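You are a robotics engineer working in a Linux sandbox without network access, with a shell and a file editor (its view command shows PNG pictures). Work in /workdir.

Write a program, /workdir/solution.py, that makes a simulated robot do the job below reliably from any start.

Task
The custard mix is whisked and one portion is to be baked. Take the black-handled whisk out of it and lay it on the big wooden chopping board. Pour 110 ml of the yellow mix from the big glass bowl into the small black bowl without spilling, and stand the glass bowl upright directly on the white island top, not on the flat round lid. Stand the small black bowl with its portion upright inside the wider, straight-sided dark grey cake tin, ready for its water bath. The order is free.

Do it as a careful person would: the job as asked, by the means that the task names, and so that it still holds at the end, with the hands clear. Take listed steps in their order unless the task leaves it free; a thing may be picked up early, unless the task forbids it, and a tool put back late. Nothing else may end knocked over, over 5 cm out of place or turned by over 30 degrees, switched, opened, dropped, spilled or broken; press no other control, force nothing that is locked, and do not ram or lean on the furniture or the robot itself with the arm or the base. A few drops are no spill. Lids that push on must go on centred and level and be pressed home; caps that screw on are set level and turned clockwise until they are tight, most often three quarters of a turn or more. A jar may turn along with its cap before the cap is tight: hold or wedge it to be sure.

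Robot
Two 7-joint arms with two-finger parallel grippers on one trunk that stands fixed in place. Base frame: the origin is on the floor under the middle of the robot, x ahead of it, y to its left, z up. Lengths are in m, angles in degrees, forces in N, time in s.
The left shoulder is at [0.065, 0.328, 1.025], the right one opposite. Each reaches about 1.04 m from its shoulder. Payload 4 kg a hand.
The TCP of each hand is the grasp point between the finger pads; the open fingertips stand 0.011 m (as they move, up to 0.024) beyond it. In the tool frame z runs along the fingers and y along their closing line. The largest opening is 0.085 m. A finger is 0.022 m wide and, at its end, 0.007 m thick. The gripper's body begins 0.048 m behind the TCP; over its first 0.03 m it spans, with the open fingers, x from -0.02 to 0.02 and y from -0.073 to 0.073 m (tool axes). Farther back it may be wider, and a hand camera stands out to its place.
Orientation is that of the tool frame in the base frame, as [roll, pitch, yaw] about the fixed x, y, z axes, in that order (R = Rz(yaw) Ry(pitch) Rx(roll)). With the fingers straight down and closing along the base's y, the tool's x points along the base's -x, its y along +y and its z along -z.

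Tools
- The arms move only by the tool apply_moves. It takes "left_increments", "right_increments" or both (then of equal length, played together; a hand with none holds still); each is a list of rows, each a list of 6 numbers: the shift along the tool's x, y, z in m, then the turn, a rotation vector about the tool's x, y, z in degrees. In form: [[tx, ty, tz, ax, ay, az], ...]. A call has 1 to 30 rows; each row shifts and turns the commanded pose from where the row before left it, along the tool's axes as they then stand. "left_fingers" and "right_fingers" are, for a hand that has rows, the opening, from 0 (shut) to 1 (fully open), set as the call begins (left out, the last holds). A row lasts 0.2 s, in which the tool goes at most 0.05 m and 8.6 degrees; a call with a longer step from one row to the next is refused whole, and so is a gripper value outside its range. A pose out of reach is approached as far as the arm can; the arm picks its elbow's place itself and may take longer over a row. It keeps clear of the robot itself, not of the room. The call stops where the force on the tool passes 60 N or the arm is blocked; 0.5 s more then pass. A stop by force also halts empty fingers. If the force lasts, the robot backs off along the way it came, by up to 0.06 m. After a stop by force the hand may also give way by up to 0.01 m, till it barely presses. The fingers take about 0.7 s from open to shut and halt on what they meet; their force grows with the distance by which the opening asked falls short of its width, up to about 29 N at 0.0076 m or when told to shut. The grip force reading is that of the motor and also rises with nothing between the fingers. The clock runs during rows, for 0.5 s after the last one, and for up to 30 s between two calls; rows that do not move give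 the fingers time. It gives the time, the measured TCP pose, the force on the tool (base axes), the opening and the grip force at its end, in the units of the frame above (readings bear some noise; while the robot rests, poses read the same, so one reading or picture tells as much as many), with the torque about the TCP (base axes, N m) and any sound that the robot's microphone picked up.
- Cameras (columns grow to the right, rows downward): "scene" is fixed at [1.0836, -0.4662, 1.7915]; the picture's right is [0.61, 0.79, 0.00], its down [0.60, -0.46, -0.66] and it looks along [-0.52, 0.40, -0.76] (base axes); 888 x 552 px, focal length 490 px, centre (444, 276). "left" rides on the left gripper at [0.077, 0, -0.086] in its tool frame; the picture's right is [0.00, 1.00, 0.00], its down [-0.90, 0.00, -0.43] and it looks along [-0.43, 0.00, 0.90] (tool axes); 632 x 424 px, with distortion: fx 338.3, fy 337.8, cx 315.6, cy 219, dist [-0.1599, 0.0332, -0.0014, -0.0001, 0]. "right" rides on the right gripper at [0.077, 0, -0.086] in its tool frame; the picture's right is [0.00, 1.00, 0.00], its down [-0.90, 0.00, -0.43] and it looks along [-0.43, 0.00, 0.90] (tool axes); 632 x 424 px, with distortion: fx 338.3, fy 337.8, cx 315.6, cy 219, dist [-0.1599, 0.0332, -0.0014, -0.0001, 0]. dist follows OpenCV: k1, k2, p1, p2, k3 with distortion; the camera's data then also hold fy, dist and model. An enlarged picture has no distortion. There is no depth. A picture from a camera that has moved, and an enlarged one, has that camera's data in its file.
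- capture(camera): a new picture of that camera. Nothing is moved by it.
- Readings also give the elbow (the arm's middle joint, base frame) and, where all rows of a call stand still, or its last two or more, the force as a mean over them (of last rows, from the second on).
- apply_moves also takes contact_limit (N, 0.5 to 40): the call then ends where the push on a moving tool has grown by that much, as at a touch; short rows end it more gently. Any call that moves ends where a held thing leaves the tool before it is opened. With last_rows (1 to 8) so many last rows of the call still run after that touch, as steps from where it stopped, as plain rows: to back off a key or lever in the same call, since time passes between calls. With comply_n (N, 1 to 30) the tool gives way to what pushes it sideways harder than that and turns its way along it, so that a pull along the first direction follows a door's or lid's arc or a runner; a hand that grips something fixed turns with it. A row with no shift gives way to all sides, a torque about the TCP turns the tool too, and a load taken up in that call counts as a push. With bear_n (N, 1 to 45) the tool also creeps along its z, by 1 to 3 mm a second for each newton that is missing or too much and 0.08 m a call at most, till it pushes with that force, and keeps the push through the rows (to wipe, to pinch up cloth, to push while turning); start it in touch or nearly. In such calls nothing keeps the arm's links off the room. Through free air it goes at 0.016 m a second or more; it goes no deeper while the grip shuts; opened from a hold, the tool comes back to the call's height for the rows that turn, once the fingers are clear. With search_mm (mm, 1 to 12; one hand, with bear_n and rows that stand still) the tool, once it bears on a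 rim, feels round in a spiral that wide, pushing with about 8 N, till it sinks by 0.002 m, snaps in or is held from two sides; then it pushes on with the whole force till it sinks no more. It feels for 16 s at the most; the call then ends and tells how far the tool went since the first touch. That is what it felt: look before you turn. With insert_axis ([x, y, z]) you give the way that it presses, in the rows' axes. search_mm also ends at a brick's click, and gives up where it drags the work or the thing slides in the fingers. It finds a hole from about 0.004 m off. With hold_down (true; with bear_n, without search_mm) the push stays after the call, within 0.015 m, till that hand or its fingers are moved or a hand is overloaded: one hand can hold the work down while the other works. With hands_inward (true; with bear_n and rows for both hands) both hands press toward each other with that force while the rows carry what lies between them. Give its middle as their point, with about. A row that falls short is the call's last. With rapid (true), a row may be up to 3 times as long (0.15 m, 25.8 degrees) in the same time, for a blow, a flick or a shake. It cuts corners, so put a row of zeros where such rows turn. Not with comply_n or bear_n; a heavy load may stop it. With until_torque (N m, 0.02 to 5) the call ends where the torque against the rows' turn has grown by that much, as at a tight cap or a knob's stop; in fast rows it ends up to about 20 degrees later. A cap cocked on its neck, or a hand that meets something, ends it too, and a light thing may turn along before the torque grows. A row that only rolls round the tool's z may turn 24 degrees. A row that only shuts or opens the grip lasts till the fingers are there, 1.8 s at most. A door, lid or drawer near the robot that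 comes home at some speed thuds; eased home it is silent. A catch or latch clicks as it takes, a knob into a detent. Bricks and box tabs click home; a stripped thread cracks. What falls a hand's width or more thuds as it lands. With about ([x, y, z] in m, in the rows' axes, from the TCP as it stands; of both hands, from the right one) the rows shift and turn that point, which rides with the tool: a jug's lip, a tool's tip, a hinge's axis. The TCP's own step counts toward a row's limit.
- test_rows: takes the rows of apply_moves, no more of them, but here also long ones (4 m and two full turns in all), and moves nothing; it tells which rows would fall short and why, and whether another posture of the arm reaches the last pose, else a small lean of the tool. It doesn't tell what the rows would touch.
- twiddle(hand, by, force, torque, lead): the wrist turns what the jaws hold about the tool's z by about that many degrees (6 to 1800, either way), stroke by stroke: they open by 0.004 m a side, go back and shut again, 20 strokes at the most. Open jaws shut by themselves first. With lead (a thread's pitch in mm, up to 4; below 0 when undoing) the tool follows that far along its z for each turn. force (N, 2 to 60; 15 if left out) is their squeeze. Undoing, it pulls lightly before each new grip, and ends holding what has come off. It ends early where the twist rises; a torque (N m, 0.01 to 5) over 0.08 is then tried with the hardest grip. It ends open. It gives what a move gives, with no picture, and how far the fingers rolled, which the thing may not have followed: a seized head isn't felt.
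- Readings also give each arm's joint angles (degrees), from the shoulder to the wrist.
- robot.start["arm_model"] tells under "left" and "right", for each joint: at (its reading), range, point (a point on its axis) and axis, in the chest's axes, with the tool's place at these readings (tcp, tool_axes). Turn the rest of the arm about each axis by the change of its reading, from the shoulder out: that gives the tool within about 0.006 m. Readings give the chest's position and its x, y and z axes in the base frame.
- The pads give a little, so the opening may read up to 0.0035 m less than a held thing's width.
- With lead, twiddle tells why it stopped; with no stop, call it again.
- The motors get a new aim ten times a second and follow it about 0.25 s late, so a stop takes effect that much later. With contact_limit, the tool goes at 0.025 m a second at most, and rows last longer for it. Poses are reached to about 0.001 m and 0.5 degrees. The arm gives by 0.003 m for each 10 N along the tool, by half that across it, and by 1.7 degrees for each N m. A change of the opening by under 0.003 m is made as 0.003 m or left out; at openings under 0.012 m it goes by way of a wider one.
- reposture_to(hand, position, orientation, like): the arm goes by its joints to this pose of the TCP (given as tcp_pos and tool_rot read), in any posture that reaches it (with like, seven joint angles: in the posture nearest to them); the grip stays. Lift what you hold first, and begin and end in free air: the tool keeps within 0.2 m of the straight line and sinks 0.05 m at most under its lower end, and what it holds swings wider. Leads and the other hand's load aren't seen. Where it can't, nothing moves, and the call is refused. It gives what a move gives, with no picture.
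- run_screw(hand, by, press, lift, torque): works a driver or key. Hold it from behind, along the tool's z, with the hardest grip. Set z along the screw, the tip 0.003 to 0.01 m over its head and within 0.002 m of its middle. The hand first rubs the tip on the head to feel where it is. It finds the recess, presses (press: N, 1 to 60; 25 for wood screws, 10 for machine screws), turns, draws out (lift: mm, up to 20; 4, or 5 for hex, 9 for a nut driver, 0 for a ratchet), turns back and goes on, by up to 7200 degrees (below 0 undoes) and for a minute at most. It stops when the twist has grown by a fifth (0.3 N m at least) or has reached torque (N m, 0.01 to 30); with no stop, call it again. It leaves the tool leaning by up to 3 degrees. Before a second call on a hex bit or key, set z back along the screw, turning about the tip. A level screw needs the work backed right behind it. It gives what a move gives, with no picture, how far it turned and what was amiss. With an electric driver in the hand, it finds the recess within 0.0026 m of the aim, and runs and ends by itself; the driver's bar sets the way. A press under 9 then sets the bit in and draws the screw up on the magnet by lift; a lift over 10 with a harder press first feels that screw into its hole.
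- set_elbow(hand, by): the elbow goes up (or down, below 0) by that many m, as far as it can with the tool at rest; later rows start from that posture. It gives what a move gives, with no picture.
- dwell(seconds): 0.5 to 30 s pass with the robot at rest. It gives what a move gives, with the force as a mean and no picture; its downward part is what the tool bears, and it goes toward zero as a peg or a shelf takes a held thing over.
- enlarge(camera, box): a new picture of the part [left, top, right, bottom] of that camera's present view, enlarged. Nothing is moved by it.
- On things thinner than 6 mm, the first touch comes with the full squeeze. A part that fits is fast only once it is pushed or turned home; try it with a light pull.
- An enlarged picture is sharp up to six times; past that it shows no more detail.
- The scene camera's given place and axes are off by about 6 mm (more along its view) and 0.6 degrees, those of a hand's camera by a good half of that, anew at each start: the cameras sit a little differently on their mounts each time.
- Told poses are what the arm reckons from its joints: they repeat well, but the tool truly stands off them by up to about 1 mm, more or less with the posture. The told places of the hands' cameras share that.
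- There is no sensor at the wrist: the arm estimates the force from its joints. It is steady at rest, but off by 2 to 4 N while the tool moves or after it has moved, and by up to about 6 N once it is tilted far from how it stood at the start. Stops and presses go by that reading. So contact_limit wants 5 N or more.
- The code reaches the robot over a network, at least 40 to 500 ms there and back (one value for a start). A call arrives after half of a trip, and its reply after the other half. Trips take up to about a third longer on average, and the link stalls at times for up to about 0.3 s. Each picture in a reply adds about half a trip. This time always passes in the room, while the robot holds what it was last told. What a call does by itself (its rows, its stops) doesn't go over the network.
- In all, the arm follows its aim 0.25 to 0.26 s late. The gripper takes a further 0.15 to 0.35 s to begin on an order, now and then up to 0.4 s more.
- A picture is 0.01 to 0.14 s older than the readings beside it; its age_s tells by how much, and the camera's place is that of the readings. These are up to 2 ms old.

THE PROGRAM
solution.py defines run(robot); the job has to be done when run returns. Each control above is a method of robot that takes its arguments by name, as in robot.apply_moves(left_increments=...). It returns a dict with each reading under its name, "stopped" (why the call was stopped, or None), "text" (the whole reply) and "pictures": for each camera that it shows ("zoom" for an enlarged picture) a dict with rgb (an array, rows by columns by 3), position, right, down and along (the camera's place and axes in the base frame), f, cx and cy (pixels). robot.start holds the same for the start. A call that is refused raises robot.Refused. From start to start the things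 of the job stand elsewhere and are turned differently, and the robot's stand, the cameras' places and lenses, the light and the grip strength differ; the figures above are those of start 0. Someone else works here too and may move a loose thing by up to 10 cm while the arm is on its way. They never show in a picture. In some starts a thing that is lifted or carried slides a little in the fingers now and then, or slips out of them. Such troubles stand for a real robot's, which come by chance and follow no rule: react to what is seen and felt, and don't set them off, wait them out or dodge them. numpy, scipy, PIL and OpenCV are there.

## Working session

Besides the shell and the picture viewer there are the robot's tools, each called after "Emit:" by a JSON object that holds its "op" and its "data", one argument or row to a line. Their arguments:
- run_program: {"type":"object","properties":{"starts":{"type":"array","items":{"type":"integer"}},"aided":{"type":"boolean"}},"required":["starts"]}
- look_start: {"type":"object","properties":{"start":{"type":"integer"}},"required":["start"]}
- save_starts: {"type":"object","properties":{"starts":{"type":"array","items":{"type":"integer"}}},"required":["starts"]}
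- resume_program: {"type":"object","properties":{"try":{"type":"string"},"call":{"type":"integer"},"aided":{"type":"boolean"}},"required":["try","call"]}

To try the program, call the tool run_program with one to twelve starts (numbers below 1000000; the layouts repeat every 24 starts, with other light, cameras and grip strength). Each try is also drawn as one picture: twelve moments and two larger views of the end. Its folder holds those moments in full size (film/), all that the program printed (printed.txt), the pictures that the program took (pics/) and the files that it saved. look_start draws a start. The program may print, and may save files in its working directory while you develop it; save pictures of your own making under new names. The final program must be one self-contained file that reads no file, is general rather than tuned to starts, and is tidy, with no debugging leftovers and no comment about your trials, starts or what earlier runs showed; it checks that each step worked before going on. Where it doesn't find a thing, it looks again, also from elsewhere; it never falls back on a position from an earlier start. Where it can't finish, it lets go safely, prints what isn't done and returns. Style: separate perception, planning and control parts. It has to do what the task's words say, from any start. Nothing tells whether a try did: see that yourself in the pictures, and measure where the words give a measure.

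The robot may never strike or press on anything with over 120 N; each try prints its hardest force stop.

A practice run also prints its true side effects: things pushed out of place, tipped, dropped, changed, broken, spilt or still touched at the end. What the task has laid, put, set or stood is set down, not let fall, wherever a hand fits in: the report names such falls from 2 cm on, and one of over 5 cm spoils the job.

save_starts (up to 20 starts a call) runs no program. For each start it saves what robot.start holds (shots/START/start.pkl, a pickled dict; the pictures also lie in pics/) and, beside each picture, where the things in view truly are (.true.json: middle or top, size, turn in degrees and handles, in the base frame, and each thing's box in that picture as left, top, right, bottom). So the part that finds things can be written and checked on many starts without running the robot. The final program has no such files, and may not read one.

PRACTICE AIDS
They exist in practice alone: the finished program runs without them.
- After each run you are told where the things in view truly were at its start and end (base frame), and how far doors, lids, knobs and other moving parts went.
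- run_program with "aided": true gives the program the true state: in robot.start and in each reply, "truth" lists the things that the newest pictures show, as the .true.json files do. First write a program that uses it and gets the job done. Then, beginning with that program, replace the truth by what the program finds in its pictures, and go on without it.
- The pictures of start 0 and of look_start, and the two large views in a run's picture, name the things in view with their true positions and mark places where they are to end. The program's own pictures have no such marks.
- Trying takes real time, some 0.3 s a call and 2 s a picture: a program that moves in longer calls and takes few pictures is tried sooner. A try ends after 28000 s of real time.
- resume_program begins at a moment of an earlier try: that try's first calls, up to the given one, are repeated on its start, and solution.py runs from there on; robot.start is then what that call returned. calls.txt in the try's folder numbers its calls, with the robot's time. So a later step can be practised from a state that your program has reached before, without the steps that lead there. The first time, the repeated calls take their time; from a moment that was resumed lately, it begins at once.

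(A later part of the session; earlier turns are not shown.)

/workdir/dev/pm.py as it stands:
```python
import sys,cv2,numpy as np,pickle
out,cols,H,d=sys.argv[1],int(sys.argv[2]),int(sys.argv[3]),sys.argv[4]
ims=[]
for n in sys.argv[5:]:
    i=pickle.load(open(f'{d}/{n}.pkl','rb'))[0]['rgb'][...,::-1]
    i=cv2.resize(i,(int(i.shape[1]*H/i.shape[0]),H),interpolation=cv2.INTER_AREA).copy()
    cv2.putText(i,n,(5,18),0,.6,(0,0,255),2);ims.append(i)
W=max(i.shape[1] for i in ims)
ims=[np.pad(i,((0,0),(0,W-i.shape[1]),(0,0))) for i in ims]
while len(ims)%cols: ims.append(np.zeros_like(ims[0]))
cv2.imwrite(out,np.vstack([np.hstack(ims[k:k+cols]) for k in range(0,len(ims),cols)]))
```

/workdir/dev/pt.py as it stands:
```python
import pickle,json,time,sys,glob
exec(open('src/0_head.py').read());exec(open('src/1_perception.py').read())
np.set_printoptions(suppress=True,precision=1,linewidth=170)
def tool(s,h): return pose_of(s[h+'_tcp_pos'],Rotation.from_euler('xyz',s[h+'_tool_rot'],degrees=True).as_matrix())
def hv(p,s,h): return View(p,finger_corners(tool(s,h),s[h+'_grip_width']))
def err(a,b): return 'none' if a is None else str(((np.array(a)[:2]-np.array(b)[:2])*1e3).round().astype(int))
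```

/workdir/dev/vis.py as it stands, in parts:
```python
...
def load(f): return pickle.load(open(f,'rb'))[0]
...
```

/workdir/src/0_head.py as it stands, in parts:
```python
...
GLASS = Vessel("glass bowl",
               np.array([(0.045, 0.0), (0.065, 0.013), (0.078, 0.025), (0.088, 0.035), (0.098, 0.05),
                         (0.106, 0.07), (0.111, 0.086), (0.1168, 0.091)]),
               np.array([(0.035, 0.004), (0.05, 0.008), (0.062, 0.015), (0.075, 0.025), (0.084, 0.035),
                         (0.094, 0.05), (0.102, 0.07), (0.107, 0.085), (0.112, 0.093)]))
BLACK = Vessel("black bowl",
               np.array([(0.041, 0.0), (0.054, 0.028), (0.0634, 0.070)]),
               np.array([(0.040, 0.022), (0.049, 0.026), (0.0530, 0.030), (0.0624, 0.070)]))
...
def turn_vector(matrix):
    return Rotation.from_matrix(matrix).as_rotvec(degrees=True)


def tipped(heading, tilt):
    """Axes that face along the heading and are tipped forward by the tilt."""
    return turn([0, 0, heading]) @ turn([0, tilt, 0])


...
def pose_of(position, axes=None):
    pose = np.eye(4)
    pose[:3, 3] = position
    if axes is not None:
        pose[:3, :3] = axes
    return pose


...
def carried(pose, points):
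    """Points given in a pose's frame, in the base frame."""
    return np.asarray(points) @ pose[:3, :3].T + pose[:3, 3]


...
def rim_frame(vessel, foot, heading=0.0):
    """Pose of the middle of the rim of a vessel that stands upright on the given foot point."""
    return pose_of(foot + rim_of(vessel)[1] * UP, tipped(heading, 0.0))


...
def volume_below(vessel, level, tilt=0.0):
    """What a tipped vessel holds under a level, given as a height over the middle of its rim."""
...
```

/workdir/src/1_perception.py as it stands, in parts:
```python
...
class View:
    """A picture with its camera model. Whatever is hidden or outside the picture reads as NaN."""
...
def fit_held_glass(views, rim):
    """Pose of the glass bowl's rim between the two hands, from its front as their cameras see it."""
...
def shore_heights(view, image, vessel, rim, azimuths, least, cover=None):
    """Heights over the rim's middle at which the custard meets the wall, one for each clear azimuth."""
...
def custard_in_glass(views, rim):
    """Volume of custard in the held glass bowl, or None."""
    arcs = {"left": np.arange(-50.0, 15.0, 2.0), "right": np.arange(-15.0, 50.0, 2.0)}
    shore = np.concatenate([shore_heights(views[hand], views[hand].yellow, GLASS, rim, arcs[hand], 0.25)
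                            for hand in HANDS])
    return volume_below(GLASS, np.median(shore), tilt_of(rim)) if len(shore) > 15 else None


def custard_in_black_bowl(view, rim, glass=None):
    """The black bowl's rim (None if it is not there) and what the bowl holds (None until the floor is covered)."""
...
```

```bash
cd /workdir; cat dev/t10.py; echo ------; cat dev/e2.py; echo ------; cat dev/e5.py; echo -----; cat dev/e6.py; ls runs/006_start0 runs/005_start0 runs/003_start0; cat shots/0/pics/000_scene.true.json | head -c 2500
```

```text
exec(open('dev/pt.py').read())
tiles=[]
for i in range(12):
    s=pickle.load(open(f'shots/{i}/start.pkl','rb'));T={x['name']:x.get('centre',x.get('top')) for x in json.load(open(f'shots/{i}/pics/000_scene.true.json'))['things']}
    v=View(s['pictures']['scene']);t=time.time();o=[]
    for V,n in((BLACK,'black bowl'),(TIN,'cake tin')):
        f,sc=spot_dark_vessel(v,V,WORK_AREA);r,ag=fit_dark_rim(v,V,rim_frame(V,f),(.02,.02,1e-5));o.append(f'{n} {sc:.2f} {ag:.2f} {err(r[:3,3],T[n])}')
    p,sc=spot_custard(v,WORK_AREA);f,ag=fit_standing_glass(v,np.append(p[:2],.913),.03);o.append(f"glass {sc:.2f} {err(p,T['glass mixing bowl'])} {ag:.2f} {err(f,T['glass mixing bowl'])}")
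    B=find_board(v);o.append('board '+('none' if B is None else err(B[:3,3],T['big chopping board'])+' %.0f'%azimuth_of(B[:3,0])))
    L=hv(s['pictures']['left'],s,'left');o.append('Lblack '+err(find_dark_vessel(L,BLACK,np.array(T['black bowl'])+.03),T['black bowl']))
    print(i,*o,'%.1fs'%(time.time()-t),sep=' | ')
    P,C=clearance_map([v]);tiles.append(np.clip(C*1700+40*(C>0),0,255).astype(np.uint8))
im=np.vstack([np.hstack(tiles[k:k+4]) for k in(0,4,8)])
out=[]
for f in('preL','upL'):
    p,t,s=pickle.load(open(f'runs/005_start0/{f}.pkl','rb'));v=hv(p,s,'left');a=p['rgb'].copy();a[...,2][v.hidden>0]=255;out.append(a)
s=pickle.load(open('shots/0/start.pkl','rb'));v=hv(s['pictures']['left'],s,'left');a=s['pictures']['left']['rgb'].copy();a[...,2][v.hidden>0]=255;out.append(a)
o=cv2.resize(np.hstack(out),(im.shape[1],280))
cv2.imwrite('dev/m.png',np.vstack([cv2.cvtColor(im,cv2.COLOR_GRAY2RGB),o])[...,::-1])
------
def run(robot):
    b=Bot(robot); T=b.truth
    k=np.array(T['black bowl']['centre']); g=np.array(T['glass mixing bowl']['centre'])
    w=T['whisk']; hp=np.array(w['handles'][0]); ax=unit(np.array(w['centre'])-hp)
    print(ax)
    ah=unit([ax[0],ax[1],0])
    R=frame([0,0,-1],-ah)
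    b.go('right',hp+[0,0,.1],R)
    b.snap('right','w_pre')
    b.go('right',hp+[0,0,-.002],R,v=.025)
    b.grip('right',0.0)
    b.snap('right','w_held'); b.tr('whisk')
    R2=rv(np.cross(ah,[0,0,1])*20)@R
    b.go('right',hp+[0,0,.06],R2,v=.012,w=4)
    b.snap('scene','w_up',[420,180,700,370]); b.tr('whisk','glass mixing bowl')
    b.grip('right',0.0,15)
    R3=rv(np.cross(ah,[0,0,1])*33)@R
    b.go('right',hp+[0,0,.08],R3,v=.012,w=4)
    B=np.array(T['big chopping board_top']['top'])
    R4=rv([0,0,-50])@R3; a4=rv([0,0,-50])@ah
    q=B-a4*0.088
    b.go('right',[q[0],q[1],hp[2]+.08],R4,v=.03)
    b.snap('right','w_over'); b.tr('whisk')
    b.go('right',q+[0,0,.04],R4,v=.03)
    b.go('right',q+[0,0,.005],R4,v=.005,contact_limit=6)
    b.snap('scene','w_down',[200,250,520,500]); b.tr('whisk')
    b.grip('right',0.6)
    p,R=b.cmd['right']; b.go('right',p-R[:,2]*.1,R)
    b.snap('scene','w_rel',[200,250,520,500]); b.tr('whisk')
    b.go('right',[.35,-.15,1.2],DOWN,f=1)
    for i,(az,el,d) in enumerate([(215,50,.33),(210,35,.33),(205,20,.33),(200,9,.33)]):
        b.go('right',*b.look('right',g,d,az,el)); b.snap('right',f'g{i}',[160,110,470,320])
    b.go('right',[.35,-.15,1.2],DOWN,f=1)
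    for i,(az,el,d) in enumerate([(180,60,.22),(180,45,.22)]):
        b.go('left',*b.look('left',k,d,az,el)); b.snap('left',f'k{i}',[160,110,470,320])
    b.go('left',[.35,.3,1.2],DOWN,f=1)
    b.go('right',*b.look('right',k+[0,0,.15],.3,255,20))
    b.go('right',*b.look('right',k,.3,250,10)); b.snap('right','k_side',[220,150,410,280])
    b.go('right',*b.look('right',k+[0,0,.15],.3,255,20))
    b.go('right',[.35,-.15,1.2],DOWN,f=1)
------
def run(robot):
    b=Bot(robot); T=b.truth
    k=np.array([.466,.264,.981])
    G={'left':rimgrip(105,45),'right':rimgrip(-105,45)}
    W=Two(b,G); W.st=[k[0]-.028,k[1],1.05,0,24]
    for h,ps in W.paths([W.st]).items(): b.cmd[h]=ps[0]
    b.say=lambda h:None
    for th in np.arange(26,40.1,1):
        W.to([k[0]-.022,k[1],1.03,0,th],w=.5,hold=3)
        b.snap('left',f'L{th:.0f}a',[380,0,632,168])
        r=robot.dwell(seconds=4)
        b.snap('left',f'L{th:.0f}b',[380,0,632,168]); b.snap('right',f'R{th:.0f}b',[0,0,252,168])
        print(th,r['time_s'],r['left_mean force'],r['right_mean force'],b.truth['glass mixing bowl']['centre'],b.truth['glass mixing bowl']['tilt'],b.extra(r))
    W.to([k[0]-.022,k[1],1.03,0,25],w=2,hold=3)
    b.snap('left',f'Lend',[380,0,632,168]); b.snap('right',f'Rend',[0,0,252,168])
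    b.snap('scene','end',[440,130,620,260])
-----
def run(robot):
    b=Bot(robot); T=b.truth
    k=np.array([.466,.264,.981])
    G={'left':rimgrip(105,45),'right':rimgrip(-105,45)}
    W=Two(b,G); W.st=[k[0]-.028,k[1],1.05,0,24]
    for h,ps in W.paths([W.st]).items(): b.cmd[h]=ps[0]
    b.say=lambda h:None
    W.to([k[0]+.125,k[1],1.06,0,20])
    for th in (26,28,30,31,32):
        W.to([k[0]+.125,k[1],1.06,0,th],w=.5,hold=3)
        b.snap('scene',f'S{th:.0f}a',[470,150,650,270])
        r=robot.dwell(seconds=4)
    W.to([k[0]+.125,k[1],1.06,0,20],w=2,hold=3)
    b.snap('left',f'Lend'); 
runs/003_start0:
calls.txt
film
film.png
g0.pkl
g1.pkl
g2.pkl
g3.pkl
k0.pkl
k1.pkl
k_side.pkl
pics
printed.txt
solution.py
w_down.pkl
w_held.pkl
w_over.pkl
w_pre.pkl
w_rel.pkl
w_up.pkl

runs/005_start0:
calls.txt
film
film.png
held.pkl
over.pkl
pics
preL.pkl
preR.pkl
printed.txt
solution.py
t24.pkl
t24L.pkl
t24R.pkl
up1.pkl
upL.pkl
upR.pkl

runs/006_start0:
L26a.pkl
L26b.pkl
L27a.pkl
L27b.pkl
L28a.pkl
L28b.pkl
L29a.pkl
L29b.pkl
L30a.pkl
L30b.pkl
L31a.pkl
L31b.pkl
L32a.pkl
L32b.pkl
L33a.pkl
L33b.pkl
L34a.pkl
L34b.pkl
L35a.pkl
L35b.pkl
L36a.pkl
L36b.pkl
L37a.pkl
L37b.pkl
L38a.pkl
L38b.pkl
L39a.pkl
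L39b.pkl
L40a.pkl
L40b.pkl
Lend.pkl
R26b.pkl
R27b.pkl
R28b.pkl
R29b.pkl
R30b.pkl
R31b.pkl
R32b.pkl
R33b.pkl
R34b.pkl
R35b.pkl
R36b.pkl
R37b.pkl
R38b.pkl
R39b.pkl
R40b.pkl
Rend.pkl
calls.txt
end.pkl
film
film.png
pics
printed.txt
solution.py
{"time_s": 0.0, "things": [{"name": "whisk", "centre": [0.572, 0.028, 0.999], "size": [0.29, 0.066, 0.062], "yaw": 11.0, "tilt": 29, "foot_top_z": [0.901, 1.097], "handles": [[0.495, 0.013, 1.042]], "box": [436, 218, 530, 317]}, {"name": "big chopping board", "top": [0.612, -0.322, 0.959], "size": [0.36, 0.26], "yaw": 90.0}, {"name": "glass mixing bowl", "centre": [0.647, 0.038, 0.96], "size": [0.233, 0.233, 0.093], "yaw": 90.0, "tilt": 0, "foot_top_z": [0.913, 1.006], "box": [454, 247, 567, 338]}, {"name": "black bowl", "centre": [0.466, 0.264, 0.945], "size": [0.128, 0.122, 0.071], "yaw": -165.0, "tilt": 0, "foot_top_z": [0.91, 0.981], "box": [501, 190, 552, 238]}, {"name": "island", "top": [0.83, 0.02, 0.91], "size": [1.38, 0.84], "yaw": 90.0}, {"name": "cake tin", "top": [0.74, 0.31, 0.914], "size": [0.146, 0.146], "yaw": 90.0}, {"name": "bowl lid", "centre": [0.632, 0.036, 0.915], "size": [0.268, 0.268, 0.01], "yaw": 90.0, "tilt": 0, "foot_top_z": [0.91, 0.92], "box": [441, 279, 561, 361]}, {"name": "chopping board", "centre": [0.612, -0.322, 0.935], "size": [0.404, 0.304, 0.05], "yaw": 89.0, "tilt": 0, "foot_top_z": [0.91, 0.96], "box": [224, 283, 487, 522]}]}
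```

View /workdir/start0/pics/000_scene.png

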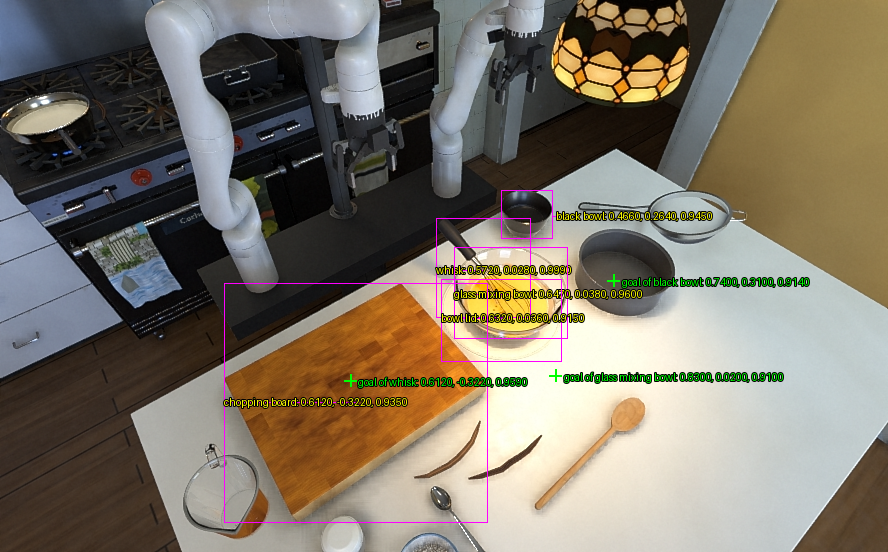

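```bash
cd /workdir; cat > dev/t11.py <<'E'
exec(open('dev/pt.py').read())
np.set_printoptions(precision=3)
for i in range(12):
    s=pickle.load(open(f'shots/{i}/start.pkl','rb'));T={x['name']:x for x in json.load(open(f'shots/{i}/pics/000_scene.true.json'))['things']}
    print(i,'wh',T['whisk']['handles'],T['whisk']['yaw'],T['whisk']['tilt'],'gl',T['glass mixing bowl']['centre'],'lid',T.get('bowl lid',{}).get('centre'),'bl',T['black bowl']['centre'][:2],'tin',T['cake tin']['top'][:2],'bd',T['chopping board']['centre'][:2],T['chopping board']['yaw'],'isl',T['island']['top'][:2], 'L',s['left_tcp_pos'],'R',s['right_tcp_pos'])
E
python3 dev/t11.py; cat dev/e4.py; cat runs/005_start0/printed.txt | cut -c1-260 | tail -60
```

```text
0 wh [[0.495, 0.013, 1.042]] 11.0 29 gl [0.647, 0.038, 0.96] lid [0.632, 0.036, 0.915] bl [0.466, 0.264] tin [0.74, 0.31] bd [0.612, -0.322] 89.0 isl [0.83, 0.02] L [0.3552, 0.2922, 1.2265] R [0.3626, -0.1006, 1.191]
def run(robot):
    b=Bot(robot); T=b.truth
    g=np.array([.647,.038,1.006]); k=np.array([.466,.264,.981])
    G={'left':rimgrip(105,45),'right':rimgrip(-105,45)}
    like={'left':[18,21,-13,113,90,23,-131],'right':[66,28,41,107,35,10,-91]}
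    b.go('left',[.4,.3,1.2],DOWN)
    for h in G:
        p,R,w=G[h]; repost(b,h,g+p+Z*.13,R,like[h])
    b.play({h:b.line(h,g+G[h][0]-G[h][2]*.05,G[h][1],v=.025) for h in G},{h:.45 for h in G})
    b.snap('left','preL'); b.snap('right','preR')
    b.play({h:b.line(h,g+G[h][0],G[h][1],v=.01) for h in G},contact_limit=10)
    b.play({h:[b.cmd[h]]*5 for h in G},{h:0. for h in G})
    b.snap('scene','held',[380,150,660,370]); b.tr('glass mixing bowl')
    W=Two(b,G); W.st=[g[0]+.1165,g[1],g[2],0,0]
    W.to(W.st+np.array([0,0,.02,0,0]),v=.005); b.snap('scene','up1',[380,150,660,370]); b.tr('glass mixing bowl')
    W.to(W.st+np.array([0,0,.08,0,0])); b.snap('left','upL'); b.snap('right','upR'); b.tr('glass mixing bowl')
    W.to([k[0]-.028,k[1],1.11,0,5]); b.snap('scene','over'); b.tr('glass mixing bowl')
    W.to([k[0]-.028,k[1],1.05,0,24]); b.snap('scene','t24',[380,100,660,320]); b.snap('left','t24L'); b.snap('right','t24R'); b.tr('glass mixing bowl')
1 l t 29.4 p [0.4001 0.2996 1.199 ] err [ 0.1 -0.4 -1. ] [-0.   0.2  0. ] F [0.8, 0.8, 0.8] M [-0.06, 0.07, -0.03] w 0.0852 0.1 J [120.6, -24.0, 80.7, 75.0, 24.8, 107.6, 147.2]
repost []
2 l t 42.1 p [0.6193 0.1424 1.1245] err [ 0.1  0.6 -0.5] [ 0.  -0.1  0.1] F [-1.1, -0.2, 0.3] M [0.14, -0.2, -0.11] w 0.0852 0.0 J [-0.2, 13.5, -34.9, 98.3, 52.4, 36.4, -88.1]
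repost []
3 r t 54.4 p [ 0.6189 -0.066   1.1249] err [-0.3 -0.2 -0.1] [ 0.  -0.2  0. ] F [-0.8, 0.0, -0.2] M [-0.04, 0.13, 0.15] w 0.0847 0.1 J [57.0, 16.4, 26.1, 93.0, 30.1, 33.1, -77.1]
4 l t 56.5 p [0.615  0.1574 1.0419] err [ 0.  -0.2 -0.4] [-0.  -0.2  0.1] F [-1.4, -0.9, 1.3] M [0.17, 0.0, 0.11] w 0.0384 0.0 J [4.2, 17.0, -27.6, 110.2, 74.9, 26.8, -112.5]
4 r t 56.5 p [ 0.6148 -0.0816  1.0421] err [-0.2 -0.  -0.2] [-0.  -0.1 -0.1] F [-1.4, 0.3, 1.3] M [-0.2, 0.23, 0.02] w 0.0389 0.1 J [60.9, 20.9, 33.5, 105.0, 37.7, 18.1, -88.7]
7 l t 60.0 p [0.619  0.1415 0.9954] err [-0.2 -0.3  0.4] [-0.  -0.2  0.1] F [-1.6, 0.0, 2.1] M [0.15, 0.07, 0.01] w 0.0384 0.1 J [9.9, 22.5, -23.9, 112.8, 91.4, 27.6, -131.0]
7 r t 60.0 p [ 0.6196 -0.0656  0.9954] err [0.4 0.2 0.4] [ 0.1 -0.1 -0.1] F [-0.4, 0.1, 0.3] M [-0.03, 0.13, 0.17] w 0.0389 0.0 J [64.9, 28.0, 39.0, 106.8, 38.8, 10.8, -94.7]
8 l t 62.4 p [0.6196 0.1427 0.995 ] err [0.4 0.9 0. ] [-0.7 -0.4 -0.9] F [-0.9, 2.5, 0.8] M [-0.23, -0.29, -0.55] w 0.0067 28.6 J [8.9, 22.2, -23.7, 113.6, 94.3, 25.6, -133.1]
8 r t 62.4 p [ 0.6197 -0.067   0.9952] err [ 0.5 -1.2  0.2] [ 0.8 -0.5  1. ] F [0.5, -2.5, 0.5] M [0.47, -0.01, 0.74] w 0.0067 27.9 J [64.7, 27.7, 39.7, 108.0, 39.4, 8.2, -94.7]
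   truth glass mixing bowl {'centre': [0.647, 0.038, 0.96], 'yaw': 90.0, 'tilt': 0, 'foot_top_z': [0.912, 1.008]}
10 l t 64.9 p [0.6184 0.1427 1.0118] err [-0.8  0.9 -3.2] [-0.7  0.4 -1. ] F [-2.8, 3.4, -6.6] M [-0.46, -0.02, -0.95] w 0.0072 27.9 J [7.5, 20.4, -25.1, 111.5, 83.8, 25.4, -122.2]
10 r t 64.9 p [ 0.6183 -0.0669  1.0133] err [-0.9 -1.1 -1.7] [0.5 0.5 0.7] F [-0.2, -2.2, -7.4] M [0.4, 0.32, 0.64] w 0.0067 27.8 J [61.6, 24.8, 34.6, 105.7, 37.4, 13.8, -90.8]
   truth glass mixing bowl {'centre': [0.645, 0.038, 0.977], 'yaw': 90.0, 'tilt': 2, 'foot_top_z': [0.926, 1.028]}
12 l t 67.9 p [0.6189 0.1426 1.093 ] err [-0.3  0.8 -2. ] [-0.7  0.4 -0.7] F [-1.8, 2.0, -4.4] M [-0.18, 0.31, -0.69] w 0.0072 28.1 J [0.8, 14.8, -32.9, 102.5, 57.2, 31.7, -93.7]
12 r t 67.9 p [ 0.6193 -0.0675  1.0947] err [ 0.1 -1.7 -0.3] [0.6 0.2 0.6] F [-0.3, -1.9, -7.5] M [0.26, 0.3, 0.42] w 0.0067 27.6 J [57.0, 17.7, 27.2, 97.1, 30.9, 27.5, -79.2]
   truth glass mixing bowl {'centre': [0.646, 0.038, 1.058], 'yaw': 90.0, 'tilt': 2, 'foot_top_z': [1.007, 1.109]}
16 l t 78.1 p [0.2928 0.3685 1.1106] err [-0.5  0.7 -1. ] [-0.7  0.5 -0.2] F [-1.9, 6.1, -6.7] M [-0.35, 0.1, -0.2] w 0.0072 28.1 J [9.6, -44.8, 14.3, 131.5, 5.3, 50.0, -20.5]
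16 r t 78.1 p [0.2933 0.1588 1.1121] err [ 0.  -1.4  0.5] [0.8 0.2 0.1] F [0.5, -5.3, -6.9] M [0.4, 0.25, 0.17] w 0.0067 28.3 J [99.9, 23.8, 19.6, 80.3, 36.3, 71.0, -116.0]
   truth glass mixing bowl {'centre': [0.316, 0.263, 1.073], 'yaw': 90.0, 'tilt': 8, 'foot_top_z': [1.01, 1.135]}
18 l t 81.7 p [0.3014 0.3685 1.0989] err [-0.3  0.7  0.2] [-0.7  0.2  0.1] F [-1.5, 6.6, -5.9] M [-0.45, -0.01, -0.09] w 0.0072 28.2 J [11.2, -29.1, 16.2, 120.4, 3.5, 64.0, -19.8]
18 r t 81.7 p [0.3018 0.1588 1.0994] err [ 0.1 -1.4  0.7] [ 0.7  0.  -0. ] F [0.1, -6.0, -8.9] M [0.39, 0.25, 0.23] w 0.0067 27.9 J [85.0, 24.5, 14.7, 70.8, 16.3, 75.5, -98.4]
   truth glass mixing bowl {'centre': [0.311, 0.264, 1.055], 'yaw': 90.0, 'tilt': 27, 'foot_top_z': [0.961, 1.149]}Traceback (most recent call last):
  File "/workdir/dev/t11.py", line 5, in <module>
    print(i,'wh',T['whisk']['handles'],T['whisk']['yaw'],T['whisk']['tilt'],'gl',T['glass mixing bowl']['centre'],'lid',T.get('bowl lid',{}).get('centre'),'bl',T['black bowl']['centre'][:2],'tin',T['cake tin']['top'][:2],'bd',T['chopping board']['centre'][:2],T['chopping board']['yaw'],'isl',T['island']['top'][:2], 'L',s['left_tcp_pos'],'R',s['right_tcp_pos'])
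                                                                                                                                                                                                    ~~~~~~~~~~~~~^^^^^^^
KeyError: 'top'
```

```bash
cd /workdir; python3 dev/pm.py dev/m.png 3 330 runs/005_start0 preL preR held upL upR over t24 t24L t24R; cat runs/006_start0/printed.txt | cut -c1-250 | tail -30
```

```text
26.0 90.4 [0.36, 5.6, -6.15] [0.2, -5.03, -7.05] [0.317, 0.264, 1.039] 29 []
27.0 98.2 [-0.29, 4.49, -7.3] [-0.48, -4.86, -6.89] [0.317, 0.264, 1.042] 30 []
28.0 106.1 [1.27, 4.35, -6.98] [-0.42, -5.11, -8.24] [0.317, 0.264, 1.044] 31 []
29.0 114.0 [0.15, 5.49, -6.76] [-0.71, -5.65, -8.22] [0.317, 0.264, 1.046] 32 []
30.0 121.8 [0.35, 5.5, -7.08] [-1.19, -5.1, -8.19] [0.318, 0.264, 1.049] 33 []
31.0 129.7 [0.88, 6.28, -6.87] [-0.94, -3.45, -7.91] [0.318, 0.264, 1.051] 34 []
32.0 137.5 [-0.39, 5.06, -5.91] [-1.65, -4.38, -7.83] [0.318, 0.264, 1.054] 35 []
33.0 145.2 [0.11, 5.95, -5.59] [-1.94, -5.04, -7.63] [0.319, 0.264, 1.056] 36 []
34.0 153.0 [-0.1, 4.88, -6.23] [0.54, -4.54, -6.79] [0.32, 0.264, 1.058] 37 []
35.0 160.8 [-0.48, 3.8, -5.77] [0.24, -4.57, -6.48] [0.32, 0.264, 1.061] 38 []
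36.0 168.7 [0.2, 5.42, -5.63] [-0.22, -4.59, -6.9] [0.32, 0.264, 1.063] 39 []
37.0 176.5 [-1.28, 5.69, -4.68] [-1.8, -5.55, -6.87] [0.322, 0.264, 1.065] 40 []
38.0 184.3 [-0.77, 5.04, -4.73] [-1.05, -4.3, -6.55] [0.322, 0.264, 1.068] 41 []
39.0 192.1 [-0.86, 5.02, -6.47] [-1.11, -3.83, -6.7] [0.323, 0.265, 1.07] 42 []
40.0 200.0 [0.29, 3.95, -5.7] [-0.97, -4.06, -7.29] [0.324, 0.264, 1.072] 43 []
```

```bash
cd /workdir; sed -i "s/T\['cake tin'\]\['top'\]/T['cake tin'].get('top',T['cake tin'].get('centre'))/; s/T\['island'\]\['top'\]/T['island'].get('top',[0,0])/" dev/t11.py; python3 dev/t11.py
```

```text
0 wh [[0.495, 0.013, 1.042]] 11.0 29 gl [0.647, 0.038, 0.96] lid [0.632, 0.036, 0.915] bl [0.466, 0.264] tin [0.74, 0.31] bd [0.612, -0.322] 89.0 isl [0.83, 0.02] L [0.3552, 0.2922, 1.2265] R [0.3626, -0.1006, 1.191]
1 wh [[0.445, 0.013, 1.042]] 11.0 29 gl [0.597, 0.038, 0.96] lid [0.582, 0.036, 0.915] bl [0.409, 0.253] tin [0.69, 0.31] bd [0.562, -0.322] 89.0 isl [0.78, 0.02] L [0.3823, 0.2551, 1.191] R [0.3633, -0.0956, 1.1912]
2 wh [[0.445, 0.063, 1.042]] 11.0 29 gl [0.597, 0.088, 0.96] lid [0.582, 0.086, 0.915] bl [0.445, 0.319] tin [0.69, 0.36] bd [0.562, -0.272] 89.0 isl [0.78, 0.07] L [0.2701, 0.261, 1.2598] R [0.4574, -0.0437, 1.1906]
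3 wh [[0.395, -0.037, 1.042]] 11.0 29 gl [0.547, -0.012, 0.96] lid [0.532, -0.014, 0.915] bl [0.372, 0.205] tin [0.64, 0.26] bd [0.512, -0.372] 89.0 isl [0.73, -0.03] L [0.3335, 0.1742, 1.191] R [0.3643, -0.0931, 1.1911]
4 wh [[0.495, 0.013, 1.042]] 11.0 29 gl [0.647, 0.038, 0.96] lid [0.632, 0.036, 0.915] bl [0.469, 0.247] tin [0.74, 0.31] bd [0.612, -0.322] 89.0 isl [0.83, 0.02] L [0.3816, 0.2568, 1.1909] R [0.3637, -0.0962, 1.1906]
5 wh [[0.445, -0.037, 1.042]] 11.0 29 gl [0.597, -0.012, 0.96] lid [0.582, -0.014, 0.915] bl [0.399, 0.203] tin [0.69, 0.26] bd [0.562, -0.372] 89.0 isl [0.78, -0.03] L [0.3235, 0.192, 1.1912] R [0.3561, -0.1215, 1.2199]
6 wh [[0.395, 0.013, 1.042]] 11.0 29 gl [0.547, 0.038, 0.96] lid [0.532, 0.036, 0.915] bl [0.348, 0.252] tin [0.64, 0.31] bd [0.512, -0.322] 89.0 isl [0.73, 0.02] L [0.3145, 0.2058, 1.218] R [0.3753, -0.0225, 1.2208]
7 wh [[0.445, 0.063, 1.042]] 11.0 29 gl [0.597, 0.088, 0.96] lid [0.582, 0.086, 0.915] bl [0.417, 0.322] tin [0.69, 0.36] bd [0.562, -0.272] 89.0 isl [0.78, 0.07] L [0.3407, 0.3088, 1.2195] R [0.3719, -0.0552, 1.191]
8 wh [[0.395, 0.013, 1.042]] 11.0 29 gl [0.547, 0.038, 0.96] lid [0.532, 0.036, 0.915] bl [0.417, 0.262] tin [0.64, 0.31] bd [0.512, -0.322] 89.0 isl [0.73, 0.02] L [0.3155, 0.2046, 1.2223] R [0.3665, -0.0883, 1.1909]
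9 wh [[0.495, 0.013, 1.042]] 11.0 29 gl [0.647, 0.038, 0.96] lid [0.632, 0.036, 0.915] bl [0.486, 0.27] tin [0.74, 0.31] bd [0.612, -0.322] 89.0 isl [0.83, 0.02] L [0.2902, 0.2392, 1.2541] R [0.3627, -0.099, 1.191]Traceback (most recent call last):
  File "/workdir/dev/t11.py", line 5, in <module>
    print(i,'wh',T['whisk']['handles'],T['whisk']['yaw'],T['whisk']['tilt'],'gl',T['glass mixing bowl']['centre'],'lid',T.get('bowl lid',{}).get('centre'),'bl',T['black bowl']['centre'][:2],'tin',T['cake tin'].get('top',T['cake tin'].get('centre'))[:2],'bd',T['chopping board']['centre'][:2],T['chopping board']['yaw'],'isl',T['island'].get('top',[0,0])[:2], 'L',s['left_tcp_pos'],'R',s['right_tcp_pos'])
                                                                                                                                                                                                                                                                  ~^^^^^^^^^^^^^^^^^^
KeyError: 'chopping board'
```

View /workdir/dev/m.png

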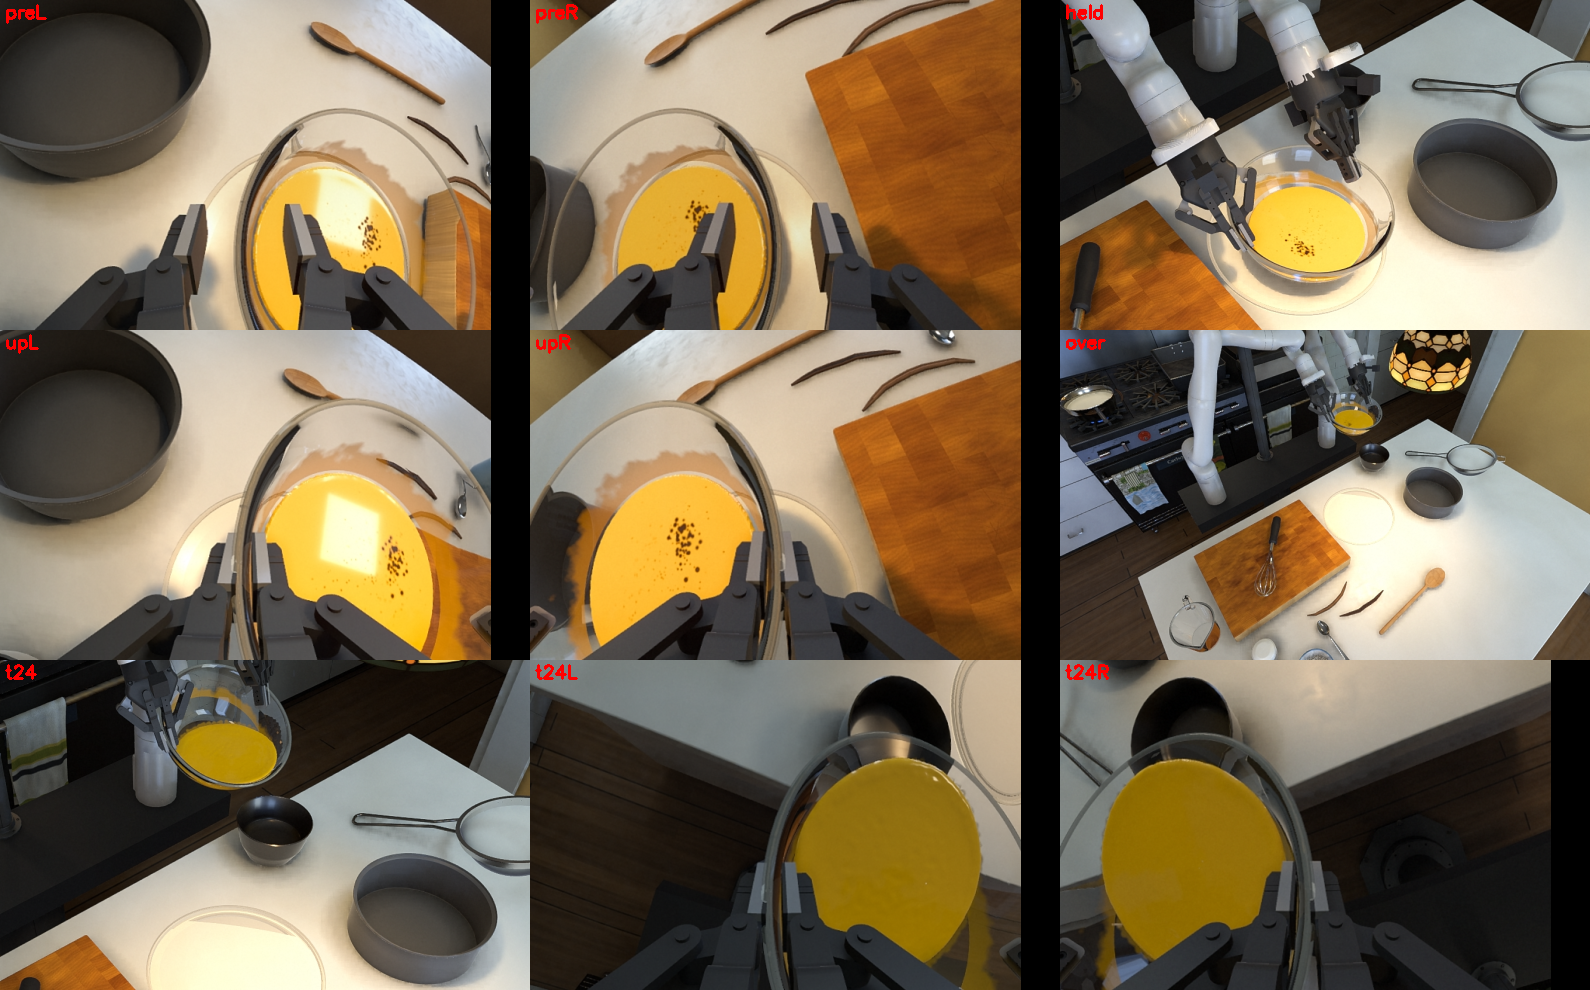

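```bash
cd /workdir; cat > dev/t12.py <<'E'
exec(open('dev/pt.py').read())
def ld(d,n): return pickle.load(open(f'runs/{d}/{n}.pkl','rb'))
def tru(t,n): return next((x for x in t if x['name']==n),None)
np.set_printoptions(precision=4)
for a,b,st in(('upL','upR',[.647+.1165,.038,1.106,0,0]),('t24L','t24R',[.438,.264,1.05,0,24])):
    (pl,t,s),(pr,_,_)=ld('005_start0',a),ld('005_start0',b)
    V={'left':hv(pl,s,'left'),'right':hv(pr,s,'right')}
    B=tipped(st[3],st[4]);rim=pose_of(np.array(st[:3])-B@[.1165,0,0]-B@[0,0,.002],B)
    t0=time.time();r,ag=fit_held_glass(V,rim);t1=time.time()
    print(a,'nom',rim[:3,3],'fit',r[:3,3],turn_vector(r[:3,:3]),ag,'centre',carried(r,[0,0,-.0445]),tru(t,'glass mixing bowl')['centre'],tru(t,'glass mixing bowl')['tilt'],'%.2f'%(t1-t0))
    print('  vol',custard_in_glass(V,r),'%.2f'%(time.time()-t1))
    for h,arc in(('left',np.arange(-50,15,2.)),('right',np.arange(-15,50,2.))):
        print('   ',h,(shore_heights(V[h],V[h].yellow,GLASS,r,arc,.25)*1e3).round(1))
k=rim_frame(BLACK,np.array([.466,.264,.91]))
for th in range(26,41):
  o=[]
  for n,h in((f'L{th}a','left'),(f'L{th}b','left'),(f'R{th}b','right')):
    p,t,s=ld('006_start0',n);t0=time.time();v=View(p)
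    B=tipped(0,th+3);g=pose_of(np.array([.466-.022,.264,1.022])-B@[.1165,0,0],B)
    r,vol=custard_in_black_bowl(v,k,g)
    o.append(f"{n} {'-' if r is None else ((r[:3,3]-k[:3,3])*1e3).round(1)} {vol and round(vol,1)} {time.time()-t0:.2f}s")
  print(*o,sep=' | ')
E
python3 dev/t12.py; python3 dev/pm.py dev/m.png 4 260 runs/006_start0 L28b L29a L29b L30a L30b L31a L31b L32a L32b R31b R32b Lend
```

```text
upL nom [0.647 0.038 1.104] fit [0.6485 0.0368 1.0969] [-0.5433 -1.1863  0.    ] 0.5476190476190477 centre [0.6494 0.0364 1.0524] [0.646, 0.038, 1.058] 2 0.14
  vol 519.7124424261192 0.02
    left [-51.4 -30.  -51.8 -52.  -51.9 -51.5 -51.7 -52.3 -52.5 -52.5 -52.9 -52.7 -52.7 -55.1 -55.3 -55.3 -55.3 -53.1 -53.3 -53.5 -53.8 -54.  -54.  -54.2 -54.3 -54.1 -54.1 -54.2
 -54.2 -54.4 -54.7]
    right [-53.9 -53.7 -53.3 -53.1 -52.9 -52.6 -52.6 -83.7 -83.7 -51.9 -51.7 -51.5 -51.8 -51.8 -85.7 -51.3 -51.3 -51.4 -51.  -51.1 -50.9 -50.8 -50.8 -50.7 -50.5 -50.4 -50.  -49.9
 -50.  -50.  -49.9 -49.8 -49.6]
t24L nom [0.3308 0.264  1.0956] fit [0.3237 0.2662 1.0986] [-0.4091 24.1365  0.0869] 0.5714285714285714 centre [0.3055 0.2659 1.058 ] [0.311, 0.264, 1.055] 27 0.13
  vol 558.4598932117133 0.02
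    left [-52.4 -52.2 -52.6 -52.7 -52.7 -52.7 -52.4 -52.5 -52.4 -52.3 -52.2 -52.2 -51.9 -51.8 -51.8 -51.7 -51.7 -51.6 -51.5 -51.2 -51.2 -50.8 -49.8 -56.7 -51.7 -51.  -50.8 -50.9
 -50.9 -50.6 -50.6]
    right [-46.9 -47.4 -47.9 -48.1 -48.3 -48.5 -48.7 -49.1 -49.7 -50.1 -50.4 -50.7 -51.  -51.1 -51.2 -51.4 -51.6 -51.8 -52.1 -52.3 -52.7 -53.  -53.  -53.4 -53.6 -53.7 -53.8 -53.7
 -53.9 -54.1 -54.2 -54.  -54.6]
L26a [ 1.5 -2.6 -1.4] None 0.07s | L26b [ 1.7 -2.7 -1.4] None 0.04s | R26b [ 3.9  4.  -2.3] None 0.06s
L27a [ 1.8 -2.4 -1.3] None 0.05s | L27b [ 1.8 -2.5 -1.2] None 0.07s | R27b [ 3.6  3.8 -1.8] None 0.07s
L28a [ 1.7 -2.6 -1.4] None 0.06s | L28b [ 1.7 -2.6 -1.3] None 0.06s | R28b [ 3.9  4.  -2.4] None 0.06s
L29a [ 1.5 -2.5 -1.4] None 0.05s | L29b [ 1.6 -2.5 -1.4] None 0.05s | R29b [ 3.7  3.9 -2.4] 2.6 0.07s
L30a [ 1.7 -2.4 -1.1] 11.4 0.07s | L30b [ 1.6 -2.4 -1.1] 44.8 0.07s | R30b [ 3.2  3.7 -2.1] 47.4 0.07s
L31a [ 1.2 -2.5 -1.2] 51.0 0.06s | L31b [ 1.1 -2.5 -1.1] 80.5 0.07s | R31b [ 3.3  3.6 -2.1] 81.5 0.06s
L32a [ 1.2 -2.2 -1.1] 94.5 0.07s | L32b [ 1.2 -2.2 -1. ] 117.4 0.10s | R32b [ 3.2  3.5 -1.9] 115.6 0.10s
L33a [ 1.5 -2.4 -0.9] 125.3 0.10s | L33b [ 1.6 -2.4 -1. ] 144.5 0.11s | R33b [ 2.9  3.4 -1.7] 144.3 0.08s
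L34a [ 1.2 -2.2 -1.1] 151.7 0.10s | L34b [ 1.2 -2.3 -1.1] 174.7 0.06s | R34b [ 2.9  3.7 -1.7] 171.0 0.10s
L35a [ 1.2 -2.1 -1. ] 178.0 0.06s | L35b [ 1.2 -2.  -1. ] 201.2 0.07s | R35b [ 2.9  3.6 -2. ] 199.7 0.07s
L36a [ 1.1 -2.2 -0.9] 208.1 0.06s | L36b [ 1.2 -2.2 -1. ] 225.7 0.06s | R36b [ 2.8  3.4 -1.9] 225.5 0.08s
L37a [-1.   0.8  2.4] 231.9 0.09s | L37b [-0.9  0.7  2.4] 254.4 0.06s | R37b [ 2.4  3.4 -1.4] 252.4 0.06s
L38a [ 0.7 -1.9 -0.8] 256.1 0.05s | L38b [ 0.8 -1.9 -0.7] 280.1 0.06s | R38b [ 2.3  3.4 -1.6] 277.9 0.07s
L39a [-1.   0.9  2.3] 284.4 0.06s | L39b [-1.   0.9  2.2] 297.6 0.07s | R39b [ 2.4  3.4 -1.5] 297.6 0.06s
L40a [-1.2  0.7  2.3] 305.6 0.07s | L40b [-1.2  0.7  2.3] 322.8 0.06s | R40b [ 2.1  3.4 -1.6] 320.0 0.07s
```

View /workdir/dev/m.png

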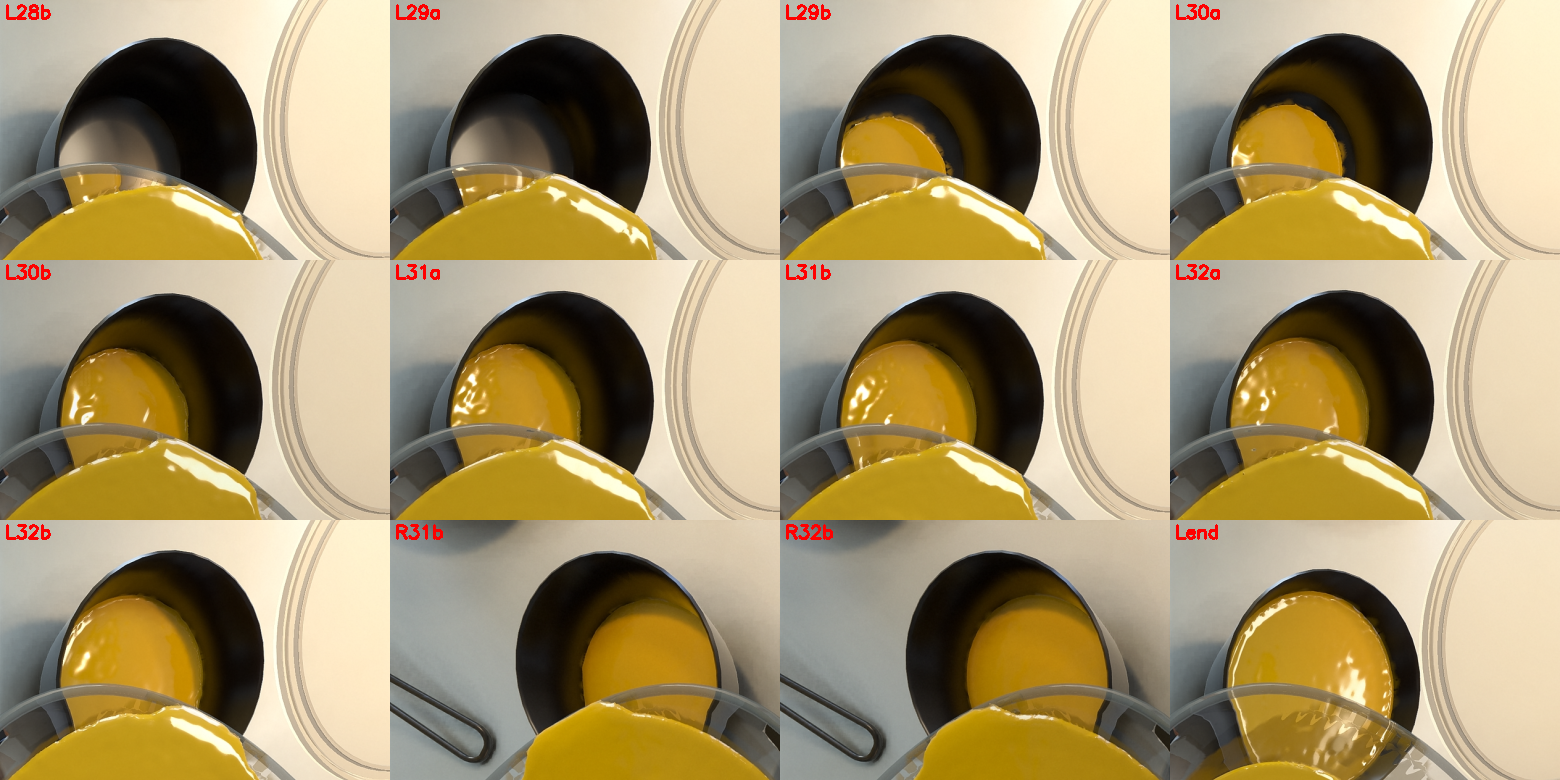

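```bash
cd /workdir; sed -n 38,75p runs/006_start0/calls.txt | cut -c1-150; cat > dev/t13.py <<'E'
exec(open('dev/pt.py').read())
s=pickle.load(open('shots/0/start.pkl','rb'));print(s['arm_model']['left']);print([k for k in s]);print(s['text'][-1500:])
p,t,st=pickle.load(open('runs/006_start0/L30b.pkl','rb'));print({k:(v if k!='rgb' else v.shape) for k,v in p.items()})
for th in range(15,60,5): print(th,round(volume_below(GLASS,-.112*np.sin(np.radians(th)),th)))
E
python3 dev/t13.py; cat runs/003_start0/pics/*right.json | head -c 600
```

```text
38 82.3 s capture
39 82.6 s capture
40 85.3 s apply_moves
41 85.6 s enlarge
42 90.4 s dwell
43 90.7 s enlarge
44 91.1 s enlarge
45 93.1 s apply_moves
46 93.4 s enlarge
47 98.2 s dwell
48 98.5 s enlarge
49 98.9 s enlarge
50 101.0 s apply_moves
51 101.2 s enlarge
52 106.1 s dwell
53 106.4 s enlarge
54 106.7 s enlarge
55 109.0 s apply_moves
56 109.2 s enlarge
57 114.0 s dwell
58 114.3 s enlarge
59 114.7 s enlarge
60 116.7 s apply_moves
61 117.0 s enlarge
62 121.8 s dwell
63 122.0 s enlarge
64 122.5 s enlarge
65 124.5 s apply_moves
66 124.8 s enlarge
67 129.7 s dwell
68 129.9 s enlarge
69 130.3 s enlarge
70 132.3 s apply_moves
71 132.6 s enlarge
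72 137.5 s dwell
73 137.7 s enlarge
74 138.1 s enlarge
75 140.1 s apply_moves
{'at': [110.12, -21.1, 68.68, 75.26, 21.14, 111.35, 145.19], 'range': [[-175.0, 175.0], [-126.0, 126.0], [-175.0, 175.0], [2.0, 145.0], [-175.0, 175.0], [-117.0, 117.0], [-175.0, 175.0]], 'point': [[0.06, 0.33, -0.1284], [0.065, 0.3282, 0.0], [0.0971, 0.3971, 0.1963], [0.1191, 0.4638, 0.3947], [0.2744, 0.3485, 0.4727], [0.3552, 0.292, 0.5112], [0.3552, 0.292, 0.3438]], 'axis': [[0.0, 0.0, -1.0], [0.939, -0.344, 0.0], [0.1239, 0.3381, 0.9329], [0.6404, 0.691, -0.3354], [0.7646, -0.5319, 0.3639], [0.5709, 0.821, 0.0006], [0.0002, 0.0006, -1.0]], 'slides': [False, False, False, False, False, False, False], 'tcp': [0.3552, 0.2921, 0.2017], 'tool_axes': [[-1.0, 0.0001, -0.0002], [0.0001, 1.0, 0.0006], [0.0002, 0.0006, -1.0]]}
['stopped', 'text', 'time_s', 'left_tcp_pos', 'left_tool_rot', 'left_contact_force', 'left_moment', 'left_grip_width', 'left_grip_force', 'left_joint angles', 'left_elbow', 'right_tcp_pos', 'right_tool_rot', 'right_contact_force', 'right_moment', 'right_grip_width', 'right_grip_force', 'right_joint angles', 'right_elbow', 'chest position', 'chest axes', 'pictures', 'arm_model']
time_s: 0.0
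left_tcp_pos: [0.3552, 0.2922, 1.2265]
left_tool_rot: [180.0, 0.0, -180.0]
left_contact_force: [0.0, 0.0, 0.0]
left_moment: [0.0, 0.0, 0.0]
left_grip_width: 0.0852
left_grip_force: 0.1
left_joint angles: [110.1, -21.1, 68.7, 75.3, 21.1, 111.4, 145.2]
left_elbow: [0.1189, 0.4641, 1.419]
right_tcp_pos: [0.3626, -0.1006, 1.191]
right_tool_rot: [-179.9, 0.1, -179.9]
right_contact_force: [0.0, 0.0, 0.0]
right_moment: [0.0, 0.0, 0.0]
right_grip_width: 0.0852
right_grip_force: 0.0
right_joint angles: [35.7, 9.8, -1.7, 69.0, 0.4, 101.2, 142.7]
right_elbow: [0.121, -0.293, 1.4391]
chest position: [-0.0001, -0.0001, 1.0247]
chest axes: [[1.0, 0.0, 0.0], [0.0, 1.0, 0.0], [0.0, 0.0, 1.0]]
{'position': array([0.4, 0.4, 1.2]), 'right': array([ 0.4, -0.9,  0.2]), 'down': array([-0.9, -0.3,  0.2]), 'along': array([-0.1, -0.2, -1. ]), 'f': 660.3, 'cx': -125.7, 'cy': 521.9, 'age_s': 0.027, 'rgb': (421, 632, 3)}
15 1177
20 906
25 670
30 474
35 319
40 205
45 122
50 64
55 26
{"position": [0.2857, -0.1016, 1.2781], "right": [-0.0008, 1.0, -0.0004], "down": [0.902, 0.001, 0.4317], "along": [0.4317, -0.0001, -0.902], "f": 338.3, "cx": 315.6, "cy": 219.0, "fy": 337.8, "dist": [-0.1599, 0.0332, -0.0014, -0.0001, 0], "model": "radial", "age_s": 0.05}{"position": [0.4198, -0.0021, 1.2285], "right": [-0.1887, 0.9821, -0.0018], "down": [0.8882, 0.1714, 0.4263], "along": [0.4189, 0.0788, -0.9046], "f": 338.3, "cx": 315.6, "cy": 219.0, "fy": 337.8, "dist": [-0.1599, 0.0332, -0.0014, -0.0001, 0], "model": "radial", "age_s": 0.036}{"position": [0.4199, -0.0025, 1.1273], "right
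```

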